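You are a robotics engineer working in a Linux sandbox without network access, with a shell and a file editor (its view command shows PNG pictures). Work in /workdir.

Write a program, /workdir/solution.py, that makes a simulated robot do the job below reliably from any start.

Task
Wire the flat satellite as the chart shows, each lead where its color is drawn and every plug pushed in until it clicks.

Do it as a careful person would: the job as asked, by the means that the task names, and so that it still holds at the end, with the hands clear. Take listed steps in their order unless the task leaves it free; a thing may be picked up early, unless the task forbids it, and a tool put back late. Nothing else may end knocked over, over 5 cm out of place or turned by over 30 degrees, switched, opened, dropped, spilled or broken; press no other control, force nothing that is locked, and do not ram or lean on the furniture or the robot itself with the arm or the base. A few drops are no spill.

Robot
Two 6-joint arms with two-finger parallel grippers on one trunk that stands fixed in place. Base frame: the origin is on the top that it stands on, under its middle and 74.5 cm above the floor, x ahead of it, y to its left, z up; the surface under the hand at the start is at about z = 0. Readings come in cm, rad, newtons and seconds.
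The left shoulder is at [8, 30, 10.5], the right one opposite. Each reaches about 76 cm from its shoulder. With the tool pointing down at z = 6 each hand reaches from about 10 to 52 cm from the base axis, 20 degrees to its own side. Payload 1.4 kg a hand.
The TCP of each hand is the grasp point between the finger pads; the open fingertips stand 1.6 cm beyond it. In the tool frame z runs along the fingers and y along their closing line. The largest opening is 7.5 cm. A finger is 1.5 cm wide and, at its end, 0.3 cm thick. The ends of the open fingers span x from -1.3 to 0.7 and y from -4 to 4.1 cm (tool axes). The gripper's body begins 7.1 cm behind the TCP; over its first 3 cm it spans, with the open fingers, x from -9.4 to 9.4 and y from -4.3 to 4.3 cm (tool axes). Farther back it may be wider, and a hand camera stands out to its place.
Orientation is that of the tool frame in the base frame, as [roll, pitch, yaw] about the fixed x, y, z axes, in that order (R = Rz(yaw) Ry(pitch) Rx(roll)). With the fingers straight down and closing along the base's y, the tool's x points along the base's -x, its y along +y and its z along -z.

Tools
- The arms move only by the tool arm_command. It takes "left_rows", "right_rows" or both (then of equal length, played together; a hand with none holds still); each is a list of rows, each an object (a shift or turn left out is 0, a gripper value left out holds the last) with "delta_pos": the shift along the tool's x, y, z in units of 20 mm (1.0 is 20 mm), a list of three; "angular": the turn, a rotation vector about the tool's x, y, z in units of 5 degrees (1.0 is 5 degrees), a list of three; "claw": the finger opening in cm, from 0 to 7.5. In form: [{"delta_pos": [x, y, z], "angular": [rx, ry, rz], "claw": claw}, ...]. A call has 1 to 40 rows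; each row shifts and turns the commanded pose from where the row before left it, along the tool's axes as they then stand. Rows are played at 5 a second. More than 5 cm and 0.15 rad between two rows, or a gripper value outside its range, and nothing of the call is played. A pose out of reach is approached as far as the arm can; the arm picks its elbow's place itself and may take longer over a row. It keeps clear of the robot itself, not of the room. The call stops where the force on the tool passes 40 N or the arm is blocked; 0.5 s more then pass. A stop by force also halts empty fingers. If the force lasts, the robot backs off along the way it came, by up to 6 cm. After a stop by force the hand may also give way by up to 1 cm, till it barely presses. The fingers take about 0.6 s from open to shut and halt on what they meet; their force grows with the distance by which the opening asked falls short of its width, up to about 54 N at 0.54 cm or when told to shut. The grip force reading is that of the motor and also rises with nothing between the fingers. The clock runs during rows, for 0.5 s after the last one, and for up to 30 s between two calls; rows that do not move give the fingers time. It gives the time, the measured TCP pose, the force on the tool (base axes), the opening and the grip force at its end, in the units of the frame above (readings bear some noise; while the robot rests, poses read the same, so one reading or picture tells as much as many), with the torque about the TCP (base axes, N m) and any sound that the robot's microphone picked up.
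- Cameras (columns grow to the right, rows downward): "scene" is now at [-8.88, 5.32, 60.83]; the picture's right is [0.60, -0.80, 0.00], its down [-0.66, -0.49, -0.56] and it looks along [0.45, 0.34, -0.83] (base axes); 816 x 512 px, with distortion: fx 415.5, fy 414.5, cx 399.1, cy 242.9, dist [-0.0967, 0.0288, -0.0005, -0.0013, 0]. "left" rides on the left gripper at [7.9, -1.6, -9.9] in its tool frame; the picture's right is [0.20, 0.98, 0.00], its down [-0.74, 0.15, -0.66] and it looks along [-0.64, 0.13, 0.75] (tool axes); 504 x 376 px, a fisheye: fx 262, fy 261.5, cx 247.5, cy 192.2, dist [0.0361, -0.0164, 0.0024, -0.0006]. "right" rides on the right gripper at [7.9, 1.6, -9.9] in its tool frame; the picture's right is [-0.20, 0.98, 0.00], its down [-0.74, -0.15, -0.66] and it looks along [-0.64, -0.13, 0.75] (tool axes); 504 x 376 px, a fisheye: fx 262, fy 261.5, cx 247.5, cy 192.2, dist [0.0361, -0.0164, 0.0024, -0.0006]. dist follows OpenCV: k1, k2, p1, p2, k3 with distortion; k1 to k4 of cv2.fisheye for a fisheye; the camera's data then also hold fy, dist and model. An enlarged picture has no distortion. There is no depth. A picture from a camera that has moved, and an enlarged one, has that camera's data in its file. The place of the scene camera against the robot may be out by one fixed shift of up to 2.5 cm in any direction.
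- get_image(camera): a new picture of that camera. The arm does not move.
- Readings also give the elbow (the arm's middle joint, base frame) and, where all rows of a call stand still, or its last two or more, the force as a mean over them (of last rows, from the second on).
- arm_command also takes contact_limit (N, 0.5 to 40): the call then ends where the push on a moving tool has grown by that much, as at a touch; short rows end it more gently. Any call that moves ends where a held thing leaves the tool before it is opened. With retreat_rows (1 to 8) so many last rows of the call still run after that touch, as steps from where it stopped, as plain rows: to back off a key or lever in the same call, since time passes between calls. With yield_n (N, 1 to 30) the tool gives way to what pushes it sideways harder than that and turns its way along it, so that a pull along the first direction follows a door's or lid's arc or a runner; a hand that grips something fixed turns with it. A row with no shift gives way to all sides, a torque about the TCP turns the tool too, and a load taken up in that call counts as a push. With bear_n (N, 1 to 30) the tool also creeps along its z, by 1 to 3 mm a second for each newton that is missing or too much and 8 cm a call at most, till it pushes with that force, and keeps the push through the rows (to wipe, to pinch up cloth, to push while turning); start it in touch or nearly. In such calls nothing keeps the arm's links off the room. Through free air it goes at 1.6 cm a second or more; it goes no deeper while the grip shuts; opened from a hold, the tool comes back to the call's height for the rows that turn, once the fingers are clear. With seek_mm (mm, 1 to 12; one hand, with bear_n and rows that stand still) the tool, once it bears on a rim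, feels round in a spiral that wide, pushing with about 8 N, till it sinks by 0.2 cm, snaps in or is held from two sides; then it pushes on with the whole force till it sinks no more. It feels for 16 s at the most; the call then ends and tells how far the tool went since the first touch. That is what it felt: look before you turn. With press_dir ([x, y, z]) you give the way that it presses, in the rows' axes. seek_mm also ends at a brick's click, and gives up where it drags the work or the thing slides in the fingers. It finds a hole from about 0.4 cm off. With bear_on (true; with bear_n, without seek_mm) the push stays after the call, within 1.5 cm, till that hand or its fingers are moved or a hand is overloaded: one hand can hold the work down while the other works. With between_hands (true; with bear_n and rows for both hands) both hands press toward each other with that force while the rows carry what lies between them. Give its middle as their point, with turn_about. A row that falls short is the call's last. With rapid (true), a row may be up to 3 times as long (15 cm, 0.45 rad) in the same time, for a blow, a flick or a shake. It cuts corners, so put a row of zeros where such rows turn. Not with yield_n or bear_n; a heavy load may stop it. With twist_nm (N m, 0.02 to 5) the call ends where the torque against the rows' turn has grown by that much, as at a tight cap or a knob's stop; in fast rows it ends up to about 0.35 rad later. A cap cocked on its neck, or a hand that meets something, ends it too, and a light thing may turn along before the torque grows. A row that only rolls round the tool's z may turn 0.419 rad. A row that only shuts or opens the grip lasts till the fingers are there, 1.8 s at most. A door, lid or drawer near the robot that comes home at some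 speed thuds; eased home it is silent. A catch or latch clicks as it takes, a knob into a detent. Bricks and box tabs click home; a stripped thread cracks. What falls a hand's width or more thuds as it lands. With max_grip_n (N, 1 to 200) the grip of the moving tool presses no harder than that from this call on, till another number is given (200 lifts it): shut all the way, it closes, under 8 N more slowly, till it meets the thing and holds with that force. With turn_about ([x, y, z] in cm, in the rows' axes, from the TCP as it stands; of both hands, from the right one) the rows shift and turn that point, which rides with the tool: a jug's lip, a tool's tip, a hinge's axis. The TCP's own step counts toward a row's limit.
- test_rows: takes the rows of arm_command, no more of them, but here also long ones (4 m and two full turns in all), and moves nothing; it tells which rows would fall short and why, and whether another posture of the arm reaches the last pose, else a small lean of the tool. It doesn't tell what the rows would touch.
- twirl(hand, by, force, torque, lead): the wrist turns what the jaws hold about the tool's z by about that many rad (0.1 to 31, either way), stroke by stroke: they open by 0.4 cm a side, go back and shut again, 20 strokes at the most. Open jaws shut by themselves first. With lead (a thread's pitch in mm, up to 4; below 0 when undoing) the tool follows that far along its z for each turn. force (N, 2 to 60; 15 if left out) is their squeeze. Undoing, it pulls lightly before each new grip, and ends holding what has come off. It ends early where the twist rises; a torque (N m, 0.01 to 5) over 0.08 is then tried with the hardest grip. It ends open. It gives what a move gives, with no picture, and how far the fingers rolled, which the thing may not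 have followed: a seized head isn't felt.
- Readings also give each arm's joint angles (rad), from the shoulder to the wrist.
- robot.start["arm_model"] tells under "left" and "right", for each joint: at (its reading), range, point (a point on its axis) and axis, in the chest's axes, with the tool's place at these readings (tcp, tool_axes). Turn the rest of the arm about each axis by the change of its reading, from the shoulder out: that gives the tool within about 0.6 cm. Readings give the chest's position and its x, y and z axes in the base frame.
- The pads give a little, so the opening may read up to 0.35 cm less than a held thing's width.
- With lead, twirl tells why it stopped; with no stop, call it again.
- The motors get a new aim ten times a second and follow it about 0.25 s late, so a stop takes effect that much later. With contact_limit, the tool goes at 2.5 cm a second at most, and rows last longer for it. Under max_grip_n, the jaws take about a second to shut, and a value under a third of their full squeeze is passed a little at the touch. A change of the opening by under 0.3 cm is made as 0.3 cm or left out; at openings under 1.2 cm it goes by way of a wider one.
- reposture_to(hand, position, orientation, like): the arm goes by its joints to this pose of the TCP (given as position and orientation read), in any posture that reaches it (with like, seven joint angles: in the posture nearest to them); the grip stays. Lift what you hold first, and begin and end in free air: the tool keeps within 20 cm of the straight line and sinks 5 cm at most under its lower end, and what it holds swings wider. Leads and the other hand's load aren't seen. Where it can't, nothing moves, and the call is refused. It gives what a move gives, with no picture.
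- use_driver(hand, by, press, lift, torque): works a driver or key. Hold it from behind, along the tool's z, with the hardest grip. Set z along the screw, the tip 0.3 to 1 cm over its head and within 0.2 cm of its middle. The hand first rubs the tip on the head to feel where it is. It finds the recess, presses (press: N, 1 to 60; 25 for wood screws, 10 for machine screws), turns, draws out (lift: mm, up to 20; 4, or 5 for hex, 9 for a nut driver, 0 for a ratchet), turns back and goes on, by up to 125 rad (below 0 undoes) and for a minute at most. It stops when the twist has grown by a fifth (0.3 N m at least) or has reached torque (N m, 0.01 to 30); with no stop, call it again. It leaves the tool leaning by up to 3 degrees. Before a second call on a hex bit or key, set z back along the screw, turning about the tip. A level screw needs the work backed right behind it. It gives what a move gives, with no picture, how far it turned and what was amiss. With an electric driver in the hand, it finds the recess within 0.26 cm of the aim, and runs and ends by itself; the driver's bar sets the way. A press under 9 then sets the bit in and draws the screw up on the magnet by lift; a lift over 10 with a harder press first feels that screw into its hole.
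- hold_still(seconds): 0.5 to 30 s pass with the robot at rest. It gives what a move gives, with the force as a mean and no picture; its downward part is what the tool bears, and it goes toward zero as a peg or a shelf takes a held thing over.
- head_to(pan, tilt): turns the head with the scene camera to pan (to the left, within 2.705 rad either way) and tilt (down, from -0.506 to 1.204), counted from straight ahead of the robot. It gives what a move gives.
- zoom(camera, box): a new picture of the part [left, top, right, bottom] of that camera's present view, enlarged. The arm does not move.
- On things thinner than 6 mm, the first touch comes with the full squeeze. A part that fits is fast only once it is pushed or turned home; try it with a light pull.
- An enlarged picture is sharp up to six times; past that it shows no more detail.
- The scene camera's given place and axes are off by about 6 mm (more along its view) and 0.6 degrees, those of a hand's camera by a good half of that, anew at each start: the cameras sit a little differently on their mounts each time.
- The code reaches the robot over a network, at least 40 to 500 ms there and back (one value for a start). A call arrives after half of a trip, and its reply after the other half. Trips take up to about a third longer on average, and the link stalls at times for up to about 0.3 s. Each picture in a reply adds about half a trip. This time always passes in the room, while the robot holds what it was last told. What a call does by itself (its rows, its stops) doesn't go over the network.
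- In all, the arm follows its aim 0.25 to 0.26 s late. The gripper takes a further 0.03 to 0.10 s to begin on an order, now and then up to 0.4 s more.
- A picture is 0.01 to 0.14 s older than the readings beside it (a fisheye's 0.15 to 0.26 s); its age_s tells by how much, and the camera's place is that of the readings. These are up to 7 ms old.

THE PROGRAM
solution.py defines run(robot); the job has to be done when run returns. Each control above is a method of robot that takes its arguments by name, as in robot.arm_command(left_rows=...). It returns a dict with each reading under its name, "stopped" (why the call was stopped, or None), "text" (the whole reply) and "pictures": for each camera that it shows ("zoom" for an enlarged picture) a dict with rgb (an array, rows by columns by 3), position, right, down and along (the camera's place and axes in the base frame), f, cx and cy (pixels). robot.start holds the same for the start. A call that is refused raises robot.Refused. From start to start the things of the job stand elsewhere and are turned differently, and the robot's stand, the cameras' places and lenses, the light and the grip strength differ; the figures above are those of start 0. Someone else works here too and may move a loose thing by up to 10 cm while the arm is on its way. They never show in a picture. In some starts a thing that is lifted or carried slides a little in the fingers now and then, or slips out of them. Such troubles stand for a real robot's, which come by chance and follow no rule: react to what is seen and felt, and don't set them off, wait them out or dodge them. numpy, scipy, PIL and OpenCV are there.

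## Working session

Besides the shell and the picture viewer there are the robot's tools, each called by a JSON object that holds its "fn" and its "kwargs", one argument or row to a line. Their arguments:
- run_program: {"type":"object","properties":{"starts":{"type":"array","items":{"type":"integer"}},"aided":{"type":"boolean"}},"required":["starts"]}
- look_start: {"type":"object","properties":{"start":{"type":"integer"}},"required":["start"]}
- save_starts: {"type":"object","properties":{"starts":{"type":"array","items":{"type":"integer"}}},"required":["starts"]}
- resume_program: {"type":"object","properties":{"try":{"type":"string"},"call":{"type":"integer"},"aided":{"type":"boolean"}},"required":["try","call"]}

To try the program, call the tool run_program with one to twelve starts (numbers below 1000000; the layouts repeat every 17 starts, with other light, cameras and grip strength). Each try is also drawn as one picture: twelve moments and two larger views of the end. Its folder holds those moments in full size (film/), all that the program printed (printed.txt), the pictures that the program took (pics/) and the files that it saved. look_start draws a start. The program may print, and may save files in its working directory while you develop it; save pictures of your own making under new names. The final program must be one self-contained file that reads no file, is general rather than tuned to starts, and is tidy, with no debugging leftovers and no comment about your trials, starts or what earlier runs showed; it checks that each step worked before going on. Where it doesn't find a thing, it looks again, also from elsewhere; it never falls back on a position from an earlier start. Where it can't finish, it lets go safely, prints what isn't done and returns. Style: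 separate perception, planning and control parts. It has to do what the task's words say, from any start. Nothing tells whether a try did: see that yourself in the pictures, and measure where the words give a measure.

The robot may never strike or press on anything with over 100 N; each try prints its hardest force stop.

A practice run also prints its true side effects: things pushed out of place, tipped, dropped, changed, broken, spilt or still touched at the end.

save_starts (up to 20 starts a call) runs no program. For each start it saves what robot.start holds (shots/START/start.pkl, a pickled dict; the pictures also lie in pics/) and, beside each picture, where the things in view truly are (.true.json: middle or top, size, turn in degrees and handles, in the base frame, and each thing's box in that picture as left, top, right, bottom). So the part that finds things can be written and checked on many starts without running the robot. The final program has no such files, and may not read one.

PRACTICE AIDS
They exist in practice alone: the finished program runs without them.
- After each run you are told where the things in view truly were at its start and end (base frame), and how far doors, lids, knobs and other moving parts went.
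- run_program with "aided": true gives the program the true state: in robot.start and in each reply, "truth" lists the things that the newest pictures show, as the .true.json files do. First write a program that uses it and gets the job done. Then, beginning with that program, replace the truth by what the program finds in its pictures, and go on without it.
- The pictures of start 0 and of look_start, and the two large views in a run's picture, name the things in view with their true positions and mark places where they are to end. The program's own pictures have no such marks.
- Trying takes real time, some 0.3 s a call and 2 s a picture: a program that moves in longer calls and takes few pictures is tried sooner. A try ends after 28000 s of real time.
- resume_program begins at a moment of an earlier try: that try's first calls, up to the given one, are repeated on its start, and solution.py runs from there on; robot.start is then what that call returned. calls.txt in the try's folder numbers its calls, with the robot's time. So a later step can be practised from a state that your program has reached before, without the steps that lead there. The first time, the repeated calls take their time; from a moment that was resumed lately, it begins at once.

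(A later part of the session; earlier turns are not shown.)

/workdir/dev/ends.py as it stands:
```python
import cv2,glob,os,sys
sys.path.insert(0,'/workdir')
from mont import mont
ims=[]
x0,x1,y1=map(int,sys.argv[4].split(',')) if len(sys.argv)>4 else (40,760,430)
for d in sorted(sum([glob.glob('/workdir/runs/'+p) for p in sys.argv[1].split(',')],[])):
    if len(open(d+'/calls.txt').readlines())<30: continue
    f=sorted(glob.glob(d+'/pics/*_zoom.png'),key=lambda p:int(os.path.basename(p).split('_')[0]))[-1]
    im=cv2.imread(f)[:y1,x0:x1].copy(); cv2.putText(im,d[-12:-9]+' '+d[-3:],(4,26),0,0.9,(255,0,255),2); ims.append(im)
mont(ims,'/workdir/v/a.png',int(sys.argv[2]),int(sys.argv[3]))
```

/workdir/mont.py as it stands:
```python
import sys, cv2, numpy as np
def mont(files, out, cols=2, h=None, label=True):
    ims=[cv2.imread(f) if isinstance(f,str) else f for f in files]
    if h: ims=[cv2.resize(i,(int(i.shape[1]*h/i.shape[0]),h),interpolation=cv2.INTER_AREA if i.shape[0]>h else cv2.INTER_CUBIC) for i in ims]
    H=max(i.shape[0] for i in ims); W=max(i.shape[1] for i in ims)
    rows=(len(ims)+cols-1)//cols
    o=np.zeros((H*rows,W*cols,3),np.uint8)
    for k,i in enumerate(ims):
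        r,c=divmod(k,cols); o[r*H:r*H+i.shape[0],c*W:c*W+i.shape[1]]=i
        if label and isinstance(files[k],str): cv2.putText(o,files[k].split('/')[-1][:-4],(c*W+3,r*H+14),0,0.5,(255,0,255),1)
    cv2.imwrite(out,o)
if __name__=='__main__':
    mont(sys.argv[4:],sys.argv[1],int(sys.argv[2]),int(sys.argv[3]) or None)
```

View /workdir/v/a.png

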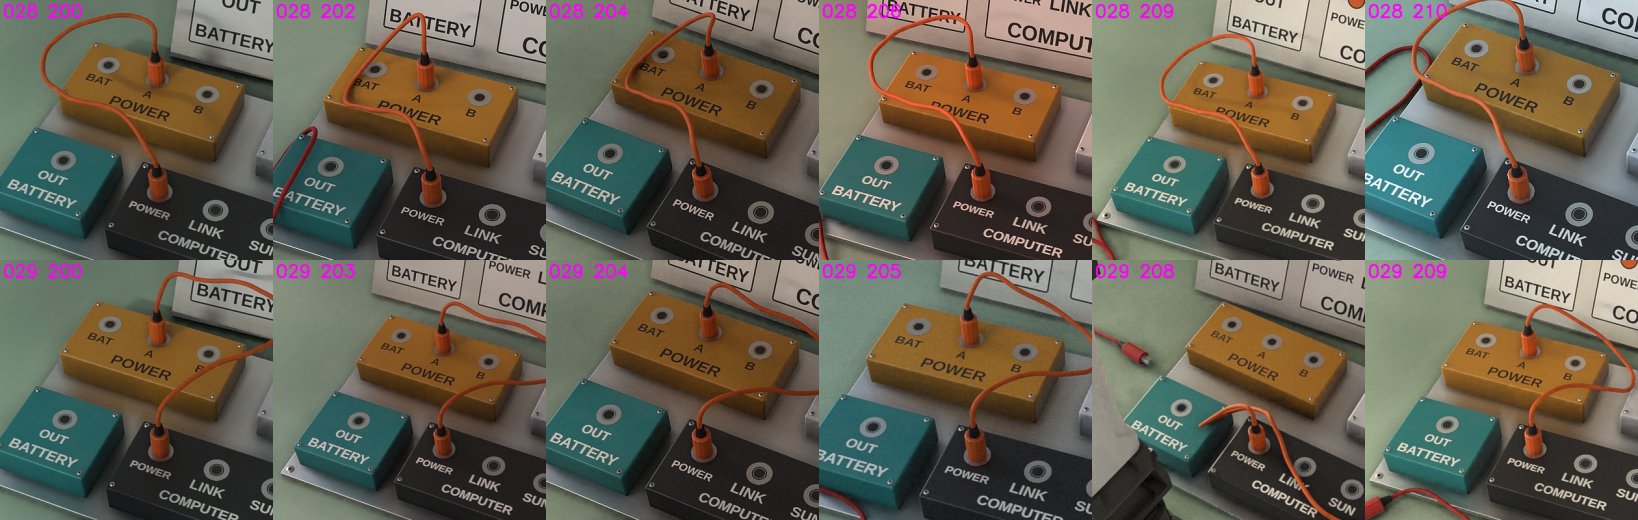

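```bash
cd /workdir && grep -v " aim \| push \|tip err\|offsets\| sight " runs/029_start208/log.txt | sed -n 8,75p | cut -c1-175; grep -H "yaw COMPUTER POWER\|yaw POWER A" runs/026_*/log.txt | sed 's/runs.026_start//; s/.log.txt:[0-9]*s #[0-9]* yaw//' | tr '\n' ';'; python3 dev/ends.py '026_*' 6 260 40,560,400
```

```text
27s #18 hand sees orange [ 9.51 47.68  0.59] yaw -161 s0.41 TRUE [11.3, 47.2, 0.8] yaw -163 tilt 90; [10.7  43.55  1.05] yaw -162 s0.40 TRUE [12.5, 43.1, 0.8] yaw -163 tilt 90
27s #18 grasp left (True, -0.1, 0, 0, 0) [ 9.51 47.68  0.59]
31s #20 hand sees orange [10.79 43.38  0.6 ] yaw -162 s0.50 TRUE [12.5, 43.1, 0.8] yaw -163 tilt 90; [ 9.53 47.37  0.74] yaw -163 s0.30 TRUE [11.3, 47.2, 0.8] yaw -163 tilt 90
33s #22 refine [ 9.42 47.36  0.95] d [-0.12 -0.01  0.21] yaw -163 rise 5 [0.82 0.27 0.58]  TRUE [11.3, 47.2, 0.8] yaw -163 tilt 90
36s #24 down err [ 0.09 -0.02  0.13] held [0.91 0.04 1.01] th 90 F [-0.1, -1.6, 8.2]
40s #26 draw out [10.79 43.38  0.6 ] [ 9.96 43.11  0.74] 171.88733853924697
49s #29 wall (-3.5, 18.2, 1.5707963267948966, 0.62)
52s #31 held [0.83 0.05 1.25] th 89.5 [0.97 0.58 0.5 ] w 1.33 at [13.46 41.24  6.58] tilt 58 TRUE [14.9, 40.7, 6.7] yaw -89 tilt 55
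   RAISED #38 orange plug [15.2, 38.1, 5.0]
65s #40 held [ 0.   -0.01  2.05] th 16.8 [1.  0.5 1. ] w 1.37 at [13.4  39.88  7.84] tilt 1 TRUE [14.9, 39.3, 8.0] yaw -79 tilt 1
65s #40 yaw COMPUTER POWER 60.0
69s #43 held [0.24 0.   1.79] th 15.3 [0.97 0.65 1.  ] w 1.37 at [16.89 24.27  8.34] tilt 1 TRUE [18.1, 24.1, 8.3] yaw -109 tilt 0
72s #46 held [0.15 0.01 1.89] th 15.7 [1.   0.57 1.  ] w 1.37 at [17.15 24.78  6.71] tilt 1 TRUE [18.4, 24.6, 6.7] yaw -109 tilt 1
The orange plug clicked into COMPUTER POWER.
90s #57 ========= orange ['POWER A'] real 171
92s #59 hand sees orange [ 7.11 37.82  1.14] yaw -173 s0.35 TRUE [8.8, 37.3, 0.8] yaw 7 tilt 90; 
99s #63 head sees orange [[18.4, 24.5, 4.9], [8.8, 37.3, 0.8]]
101s #66 head sees orange [24.55 42.3   0.63] yaw -120 s0.15 TRUE [8.8, 37.3, 0.8] yaw 7 tilt 90; 
101s #66 grasp left (True, -0.1, 0, 0, 0) [24.55 42.3   0.63]
105s #68 hand sees orange [ 7.2  37.63  0.79] yaw -174 s0.14 TRUE [8.8, 37.3, 0.8] yaw 7 tilt 90; [20.28 37.08  4.43] yaw 93 s0.12 TRUE [8.8, 37.3, 0.8] yaw 7 tilt 90; 
With the orange lead: the orange plug is not where it was seen.
108s #69 ========= orange ['POWER A'] real 201
111s #71 hand sees orange [ 7.   37.87  1.05] yaw -174 s0.28 TRUE [8.8, 37.3, 0.8] yaw 7 tilt 90; [10.83 37.9   1.12] yaw 10 s0.23 TRUE [8.8, 37.3, 0.8] yaw 7 tilt 90; 
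117s #75 head sees orange [[18.4, 24.5, 4.9], [8.8, 37.3, 0.8]]
119s #78 head sees orange [24.55 42.3   0.63] yaw -120 s0.16 TRUE [8.8, 37.3, 0.8] yaw 7 tilt 90; 
119s #78 grasp left (True, 0.15, 0, 0, 0) [24.55 42.3   0.63]
123s #80 hand sees orange [20.85 41.19  0.73] yaw 34 s0.14 TRUE [8.8, 37.3, 0.8] yaw 7 tilt 90; 
127s #82 hand sees orange [21.44 25.27  1.12] yaw 154 s0.14 TRUE [18.4, 24.5, 4.9] yaw -109 tilt 1; 
132s #84 hand sees orange [[18.4, 24.5, 4.9], [8.8, 37.3, 0.8]]
With the orange lead: the orange plug is not where it was seen.
135s #85 ========= orange ['POWER A'] real 240
145s #90 standing [-0.11  0.12 -0.09] 1.37 [0.1, -2.7, 1.9]
146s #91 pull [ 0.   -0.02  0.04] [0.8, -1.3, -4.1] 
147s #92 pull [0.03 0.02 0.05] [-0.1, -0.7, -7.6] 
   RAISED #93 orange plug [18.4, 24.5, 5.0]
148s #93 pull [0.05 0.06 0.08] [-0.8, -3.2, -7.7] 
   RAISED #94 orange plug [18.4, 24.5, 5.2]
150s #94 pull [0.07 0.02 0.36] [0.0, -0.9, -12.3] 
   heard pop
151s #95 pull [ 1.03 -0.16  2.03] [0.1, 0.6, -1.1] pop
152s #96 draw out [17.2  24.78  4.83] [ 2.67 13.2   0.74] 160.4281826366305
167s #99 yaw COMPUTER POWER 65.0
172s #102 held [0.02 0.02 1.16] th 17.4 [0.91 0.44 1.  ] w 1.37 at [17.02 24.48  8.25] tilt 1 TRUE [18.3, 24.2, 8.2] yaw -110 tilt 1
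175s #105 held [0.03 0.   1.11] th 16.7 [0.99 0.7  1.  ] w 1.37 at [17.   24.68  6.72] tilt 0 TRUE [18.3, 24.5, 6.6] yaw -109 tilt 1
   RAISED #112 orange plug [18.4, 24.5, 5.4]
The orange plug clicked into COMPUTER POWER.
195s #117 ========= orange ['POWER A'] real 361
201s #119 hand sees orange [ 5.08 16.05  0.74] yaw -154 s0.54 TRUE [6.6, 16.5, 1.2] yaw -156 tilt 69; [22.47 25.61  1.23] yaw 3 s0.21 TRUE [18.4, 24.5, 4.9] yaw -109 tilt 1; [
201s #119 grasp left (True, -0.1, 0, 0.18, 0) [ 5.08 16.05  0.74]
207s #121 hand sees orange [ 5.01 16.59  1.17] yaw -146 s0.52 TRUE [6.6, 16.5, 1.2] yaw -156 tilt 69; [15.84 22.89  4.7 ] yaw -152 s0.23 TRUE [18.4, 24.5, 4.9] yaw -109 tilt 1
   #122 ["left hand out of reach, approached as far as the arm can: row 1 (row 1: the arm would meet the robot's body; short by 0.4 cm and 0.035 rad)"]
With the orange lead: the left arm fell short.
210s #123 ========= orange ['POWER A'] real 379
215s #125 hand sees orange [ 5.23 16.21  0.88] yaw -153 s0.53 TRUE [6.6, 16.5, 1.2] yaw -156 tilt 69; [22.03 24.86  1.11] yaw 15 s0.20 TRUE [18.4, 24.5, 4.9] yaw -109 tilt 1; 
215s #125 grasp left (True, 0.15, -0.17, 0, 0) [ 5.23 16.21  0.88]
   #126 ["left hand out of reach, approached as far as the arm can: row 20 (row 20: the arm would meet the robot's body; short by 1.1 cm and 0.0 rad)"]
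With the orange lead: the left arm fell short.
222s #127 ========= orange ['POWER A'] real 391
231s #132 standing [-0.05  0.11  0.03] 1.41 [-0.2, 0.1, 3.1]
232s #133 pull [0.03 0.03 0.04] [-0.6, -0.6, -2.3] 
234s #134 pull [0.03 0.   0.08] [-0.3, 0.1, -5.7] 
   RAISED #135 orange plug [18.5, 24.5, 5.0]
235s #135 pull [0.06 0.04 0.13] [1.2, -0.9, -8.4] 
   RAISED #136 orange plug [18.5, 24.5, 5.1]
236s #136 pull [0.07 0.09 0.28] [-1.4, -1.9, -11.7] 
   heard pop
238s #137 pull [0.99 0.09 1.67] [0.1, 1.6, -2.9] pop
239s #138 draw out [17.22 24.83  4.9 ] [ 2.56 13.14  0.74] 160.4281826366305
102 POWER A -0.0;102 COMPUTER POWER 10.0;103 POWER A -0.0;103 COMPUTER POWER 5.0;104 POWER A -0.0;104 COMPUTER POWER -5.0;105 POWER A -5.0;105 COMPUTER POWER -0.0;106 POWER A 15.0;106 COMPUTER POWER -105.0;107 POWER A -0.0;107 COMPUTER POWER -5.0;109 POWER A -5.0;109 COMPUTER POWER 10.0;111 POWER A -5.0;111 COMPUTER POWER -60.0;112 POWER A -5.0;112 COMPUTER POWER -10.0;113 POWER A -0.0;113 COMPUTER POWER 5.0;116 POWER A 5.0;116 COMPUTER POWER 15.0;117 POWER A -0.0;117 COMPUTER POWER -10.0;117 POWER A 5.0;117 COMPUTER POWER -15.0;
```

View /workdir/v/a.png

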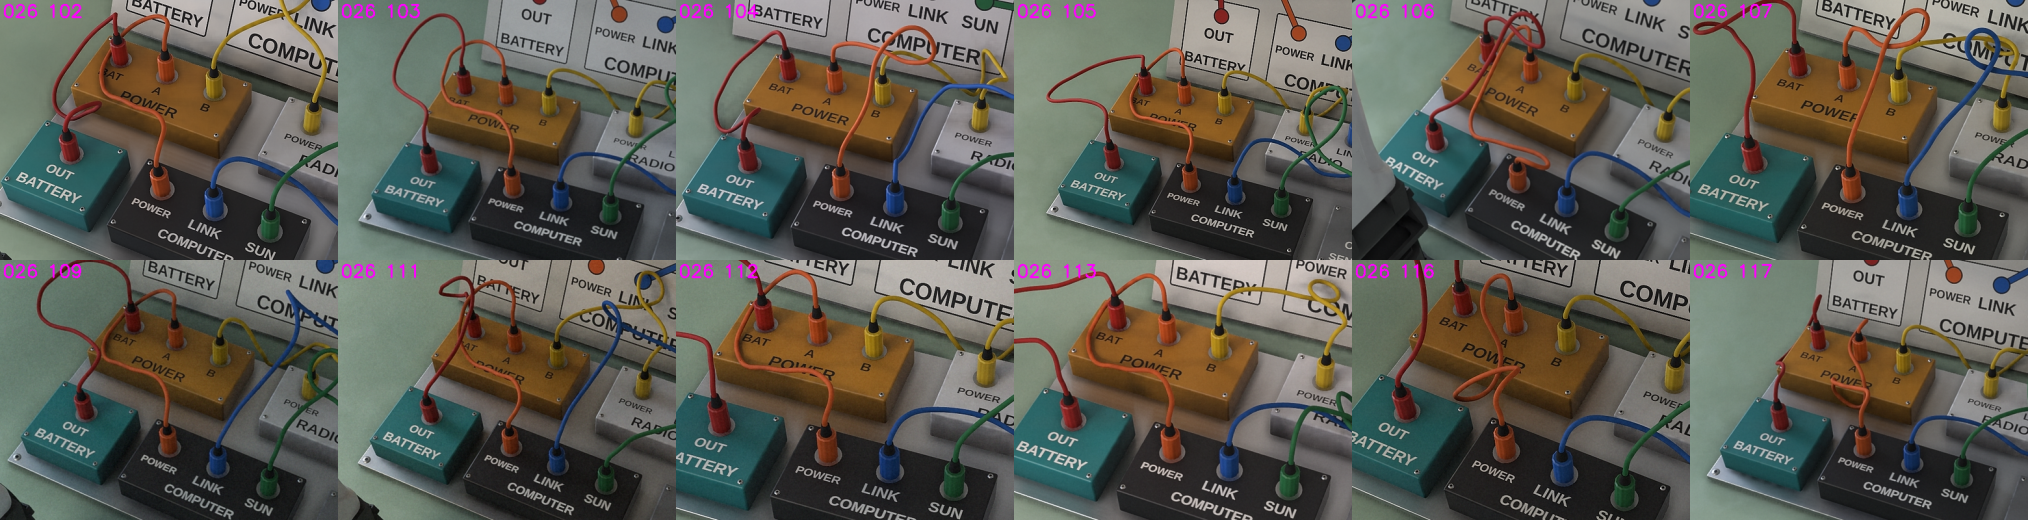

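```bash
cd /workdir && for d in runs/029_*; do echo $d; grep "draw out\| wall \|grasp\|down err\|With\| yaw [CP]" $d/log.txt | head -14 | cut -c1-120 | sed 's/1.5707963267948966/90/; s/^[0-9]*s //' | tr '\n' ';' | cut -c1-900; echo; done
```

```text
runs/029_start200
#18 grasp left (True, -0.1, 0, 0, 0) [15.73 52.67  0.59];#24 down err [0.19 0.05 0.09] held [ 1.01 -0.09  0.98] th 90 F [0.9, -2.1, 5.9];#26 draw out [17.15 56.87  0.56] [30.67 45.93  0.74] 148.96902673401405;#29 wall (-3.5, 18.2, 90, 0.62);#40 yaw COMPUTER POWER -10.0;#62 grasp left (True, -0.1, 0.33, -0.18, 0) [23.56 40.41  1.24];#68 down err [ 0.24  0.35 -0.18] held [ 0.83 -0.04  1.23] th 56 F [1.8, 0.7, 6.5];#70 wall (8.4, 18.2, 90, 0.62);#83 yaw POWER A -10.0;

runs/029_start203
#18 grasp left (True, -0.1, 0, 0, 0) [21.43 52.01  0.71];#24 down err [0.08 0.01 0.12] held [0.9  0.04 0.99] th 90 F [-0.7, -1.1, 5.1];#26 draw out [19.02 55.11  1.1 ] [28.67 45.75  0.74] 148.96902673401405;#29 wall (-3.5, 18.2, 90, 0.62);#40 yaw COMPUTER POWER -10.0;#60 grasp left (True, -0.1, 0.33, -0.35, -0.35) [27.53 39.96  1.12];#66 down err [0.14 0.16 0.17] held [ 0.86 -0.04  1.27] th 82 F [4.6, 3.8, 8.1];#68 wall (8.4, 18.2, 90, 0.62);#79 yaw POWER A -10.0;

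runs/029_start204
#18 grasp left (True, -0.1, 0, 0, 0) [17.03 51.54  0.83];#25 down err [0.09 0.19 0.23] held [ 0.81 -0.21  1.16] th 87 F [1.0, -2.1, 8.1];#27 draw out [18.4  55.34  0.66] [19.77 45.58  0.74] 160.4281826366305;#30 wall (-3.5, 18.2, 90, 0.62);#42 yaw COMPUTER POWER 5.0;#61 grasp left (True, 0, 0, 0, 0) [21.54 43.24  0.7 ];#67 down err [-0.03 -0.01 -0.03] held [0.83 0.02 0.9 ] th 83 F [0.9, -1.6, 7.4];#69 wall (8.4, 18.2, 90, 0.62);#81 yaw POWER A -10.0;

runs/029_start205
#18 grasp left (True, -0.1, 0, 0, 0) [35.76 50.12  0.6 ];#24 down err [ 0.18 -0.    0.25] held [ 0.99 -0.06  1.19] th 87 F [3.5, 1.3, 6.8];#26 draw out [37.25 54.08  0.57] [30.7  44.97  0.74] 148.96902673401405;#29 wall (0.5, 18.2, 90, 0.62);#41 yaw COMPUTER POWER -5.0;#59 grasp left (True, 0, 0, 0, 0) [26.47 40.59  0.65];#65 down err [ 0.02 -0.01 -0.45] held [ 0.84 -0.01  0.61] th 75 F [-0.4, -0.7, 2.2];#67 wall (8.4, 18.2, 90, 0.62);#80 yaw POWER A -10.0;

runs/029_start208
#18 grasp left (True, -0.1, 0, 0, 0) [ 9.51 47.68  0.59];#24 down err [ 0.09 -0.02  0.13] held [0.91 0.04 1.01] th 90 F [-0.1, -1.6, 8.2];#26 draw out [10.79 43.38  0.6 ] [ 9.96 43.11  0.74] 171.88733853924697;#29 wall (-3.5, 18.2, 90, 0.62);#40 yaw COMPUTER POWER 60.0;#66 grasp left (True, -0.1, 0, 0, 0) [24.55 42.3   0.63];With the orange lead: the orange plug is not where it was seen.;#78 grasp left (True, 0.15, 0, 0, 0) [24.55 42.3   0.63];With the orange lead: the orange plug is not where it was seen.;#96 draw out [17.2  24.78  4.83] [ 2.67 13.2   0.74] 160.4281826366305;#99 yaw COMPUTER POWER 65.0;#119 grasp left (True, -0.1, 0, 0.18, 0) [ 5.08 16.05  0.74];With the orange lead: the left arm fell short.;#125 grasp left (True, 0.15, -0.17, 0, 0) [ 5.23 16.21  0.88];

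runs/029_start209
#18 grasp left (True, -0.1, 0, 0, 0) [34.56 51.07  0.61];#25 down err [ 0.12 -0.    0.17] held [0.95 0.01 1.09] th 88 F [0.8, 0.9, 5.9];#27 draw out [33.57 54.87  0.98] [31.03 45.57  0.74] 148.96902673401405;#30 wall (0.5, 18.2, 90, 0.62);#42 yaw COMPUTER POWER -5.0;#60 grasp left (True, -0.2, 0, 0, 0) [19.56 33.76  1.24];#67 down err [ 0.52  0.69 -0.54] held [ 1.2  -0.81  0.85] th 58 F [3.7, 2.0, 11.8];#70 wall (8.4, 18.2, 90, 0.62);With the orange lead: the plug is not plain to see in the fingers.;#80 grasp left (True, -0.1, 0, 0, 0) [20.3  21.14  1.22];#88 down err [-0.63 -0.38 -0.11] held [ 0.16 -0.51  1.11] th 60 F [-0.2, 1.7, 4.1];#90 wall (-3.5, 18.2, 1.3207963267948966, 0.62);#103 yaw POWER A -10.0;
```

```bash
cd /workdir && ls && wc -l src/*.py && cat src/a_geometry.py
```

```text
build.py
dev
ed.py
exp_probe.py
exp_stiff.py
final_027.py
mont.py
pics
pm.py
runs
shots
solution.py
src
src_016
src_017
src_021
src_022
src_025
src_026
src_027
start0
v
   174 src/a_geometry.py
   523 src/b_perception.py
   354 src/c_planning.py
   181 src/d_control.py
   589 src/e_job.py
   123 src/z_debug.py
  1944 total
"""Wires the flat satellite as its chart shows.

Each plug is picked up lying, tipped upright against the side of a box, steered over its socket by the
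hand camera and pushed in until it clicks. Lengths are in cm, angles in rad, forces in N.
"""
import copy
import itertools
import re

import cv2
import numpy as np
from scipy.optimize import least_squares
from scipy.spatial.transform import Rotation

# ======================================================================================================
# The things of the job, and geometry
# ======================================================================================================

# Board frame: origin in the COMPUTER LINK socket on the lids, x to the back, y to the left.
# The sockets are listed as the chart draws them: back row, then front row, each from left to right.
SOCKETS = {
    'POWER BAT': (11.6, 15.5), 'POWER A': (11.6, 10.5), 'POWER B': (11.6, 5.5),
    'RADIO POWER': (11.6, -4.2), 'RADIO LINK': (11.6, -9.8), 'BATTERY OUT': (0, 14),
    'COMPUTER POWER': (0, 5), 'COMPUTER LINK': (0, 0), 'COMPUTER SUN': (0, -5), 'SENSOR OUT': (0, -13.5)}
BOXES = {
    'POWER': (6.6, 14.0, 2.8, 18.2), 'RADIO': (6.6, 14.0, -13.0, -1.0), 'BATTERY': (-5.0, 2.4, 9.8, 18.2),
    'COMPUTER': (-5.0, 2.4, -7.7, 7.7), 'SENSOR': (-5.0, 2.4, -17.0, -10.0)}
LID_COLORS = {'POWER': (190, 125, 35), 'RADIO': (200, 200, 205), 'BATTERY': (40, 130, 135),
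              'COMPUTER': (45, 45, 48), 'SENSOR': (110, 112, 120)}
LID_Z, RING_RADIUS = 3.6, 1.05
PLATE, PLATE_Z = (-6.4, 15.5, -18.4, 19.4), 0.6
BOARD_AREA = (-7.0, 16.0, -19.0, 20.0)
CHART_FOOT, CHART_LEAN, CHART_HEIGHT, CHART_HALF_WIDTH = 16.0, 0.6, 27.0, 22.0

# Plug frame: origin in the middle of the colored body, z toward the pin.
BODY_R, BODY_END, PIN_R, PIN_END = 0.74, 1.3, 0.395, 2.3
RELIEF_R, RELIEF_END = (0.43, 0.29), -2.3
# Hue range in degrees and least saturation of each lead color.
HUES = {'red': (-14, 9.5, 0.43), 'orange': (10, 26, 0.43), 'yellow': (39.5, 60, 0.43),
        'green': (115, 160, 0.31), 'blue': (203, 235, 0.42)}

# One finger near its end, in the tool frame; y counts outward from its pad.
FINGER = np.array([[0.6, 0, 1.6], [-0.5, 0, 1.6], [-2.7, 0, -1], [0.6, 0, -1],
                   [0.6, 0.24, 1.6], [-0.5, 0.24, 1.6], [-2.7, 0.8, -1], [0.6, 0.75, -1]])
UP = np.array([0.0, 0.0, 1.0])
DOWN = np.diag([-1.0, 1.0, -1.0])


def unit(v):
    return np.asarray(v, float) / np.linalg.norm(v)


def rotv(v):
    return cv2.Rodrigues(np.asarray(v, float))[0]


def rvec(R):
    return Rotation.from_matrix(R).as_rotvec()


def Rx(a):
    return rotv([a, 0, 0])


def Ry(a):
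    return rotv([0, a, 0])


def Rz(a):
    return rotv([0, 0, a])


def heading(v):
    return np.arctan2(v[1], v[0])


def wrap(angle):
    return (angle + np.pi) % (2 * np.pi) - np.pi


class Pose:
    """A frame; `a @ b` takes a pose or points given in it to the outer frame."""

    def __init__(self, p, R=np.eye(3)):
        self.p, self.R = np.array(p, float), np.array(R, float)

    def __matmul__(self, other):
        if isinstance(other, Pose):
            return Pose(self.p + self.R @ other.p, self.R @ other.R)
        return np.asarray(other, float) @ self.R.T + self.p

    def inv(self):
        return Pose(-self.R.T @ self.p, self.R.T)

    def moved(self, shift):
        return Pose(self.p + shift, self.R)

    def apart(self, other):
        """Distance and angle to another pose."""
        return np.linalg.norm(self.p - other.p), np.linalg.norm(rvec(self.R.T @ other.R))


def plug_pose(middle, yaw, rise=0.0):
    """A plug whose pin points along the yaw, and above the level by the rise."""
    return Pose(middle, Rz(yaw) @ Ry(np.pi / 2 - rise))


def underside(plug):
    """Height of a plug's lowest point."""
    rise = plug.R[2, 2]
    rims = ((PIN_END, PIN_R), (BODY_END, BODY_R), (-BODY_END, BODY_R))
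    return plug.p[2] + min(z * rise - radius * np.sqrt(1 - rise ** 2) for z, radius in rims)


def socket_point(name, height=0.0):
    return np.array([*SOCKETS[name], height])


class Kinematics:
    """One arm, from the robot's own model of it. A joint truly stands at its reading plus its offset."""
    JOINTS = [0, 1, 3, 4, 5, 6]
    STIFFNESS = np.array([8000, 8000, 8000, 1000, 1000, 1000])  # N cm per rad

    def __init__(self, model, chest):
        self.at, self.range, axes, points = (np.array(model[key])[self.JOINTS] for key in ('at', 'range', 'axis', 'point'))
        self.axes, self.points = axes / np.linalg.norm(axes, axis=1, keepdims=True), points + chest
        self.tool = Pose(np.add(model['tcp'], chest), Rotation.from_matrix(np.transpose(model['tool_axes'])).as_matrix())
        base, shoulder, elbow, bend, side, roll = self.points
        wrist = side + self.axes[4] * ((roll - side) @ self.axes[4])
        self.sign, self.base = np.sign(self.axes[0, 2]), base[:2]
        self.shoulder = np.array([np.linalg.norm((shoulder - base)[:2]), shoulder[2]])
        self.lengths = np.linalg.norm([elbow - shoulder, bend - elbow, wrist - bend], axis=1)
        forearm = (bend - elbow) @ Rz(self.sign * self.at[0])
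        self.crook = self.at[1] + self.at[2] - np.arctan2(forearm[0], forearm[2])
        self.wrist = self.tool.inv() @ wrist
        self.offsets = np.zeros(6)

    def pose(self, joints):
        pose = self.tool
        for point, axis, angle in zip(self.points[::-1], self.axes[::-1], (joints - self.at)[::-1]):
            turn = rotv(axis * angle)
            pose = Pose(point - turn @ point, turn) @ pose
        return pose

    def joints(self, pose):
        """Joint angles for a tool pose, limits aside; NaN where it is too far."""
        wrist = pose @ self.wrist
        azimuth = heading(wrist[:2] - self.base)
        R = Rz(-azimuth) @ pose.R
        pitch, side = np.arctan2(R[0, 2], R[2, 2]) % (2 * np.pi), np.arcsin(np.clip(R[1, 2], -1, 1))
        roll = heading((Ry(pitch - np.pi) @ Rx(side) @ DOWN).T @ R[:, 0])
        upper, fore, link = self.lengths
        out, up = [np.linalg.norm(wrist[:2] - self.base), wrist[2]] - self.shoulder - link * np.array([np.sin(pitch), np.cos(pitch)])
        cosine = (out ** 2 + up ** 2 - upper ** 2 - fore ** 2) / (2 * upper * fore)
        bend = np.arccos(cosine) if abs(cosine) < 0.98 else np.nan
        shoulder = np.arctan2(out, up) - np.arctan2(fore * np.sin(bend), upper + fore * np.cos(bend))
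        elbow = bend + self.crook
        return np.array([self.sign * azimuth, shoulder, elbow, pitch - shoulder - elbow, np.pi / 2 - self.sign * side, self.sign * roll])

    def lead_for(self, joints, point, force):
        """How far the command must lead the joints for this point of the tool to press with that force."""
        here = self.pose(joints) @ point
        return np.array([(self.pose(joints + step) @ point - here) @ force for step in 1e-4 * np.eye(6)]) / 1e-4 / self.STIFFNESS

    def margin(self, joints):
        """How far the true joints are from their nearest limit."""
        low, high = self.range.T + self.offsets
        return np.nan_to_num(np.min([joints - low, high - joints]), nan=-1.0)

    def upper_arm(self, joints):
        """Shoulder and elbow."""
        out, up = self.shoulder[:, None] + np.outer([np.sin(joints[1]), np.cos(joints[1])], [0, self.lengths[0]])
        azimuth = self.sign * joints[0]
        return np.c_[self.base + np.outer(out, [np.cos(azimuth), np.sin(azimuth)]), up]
```

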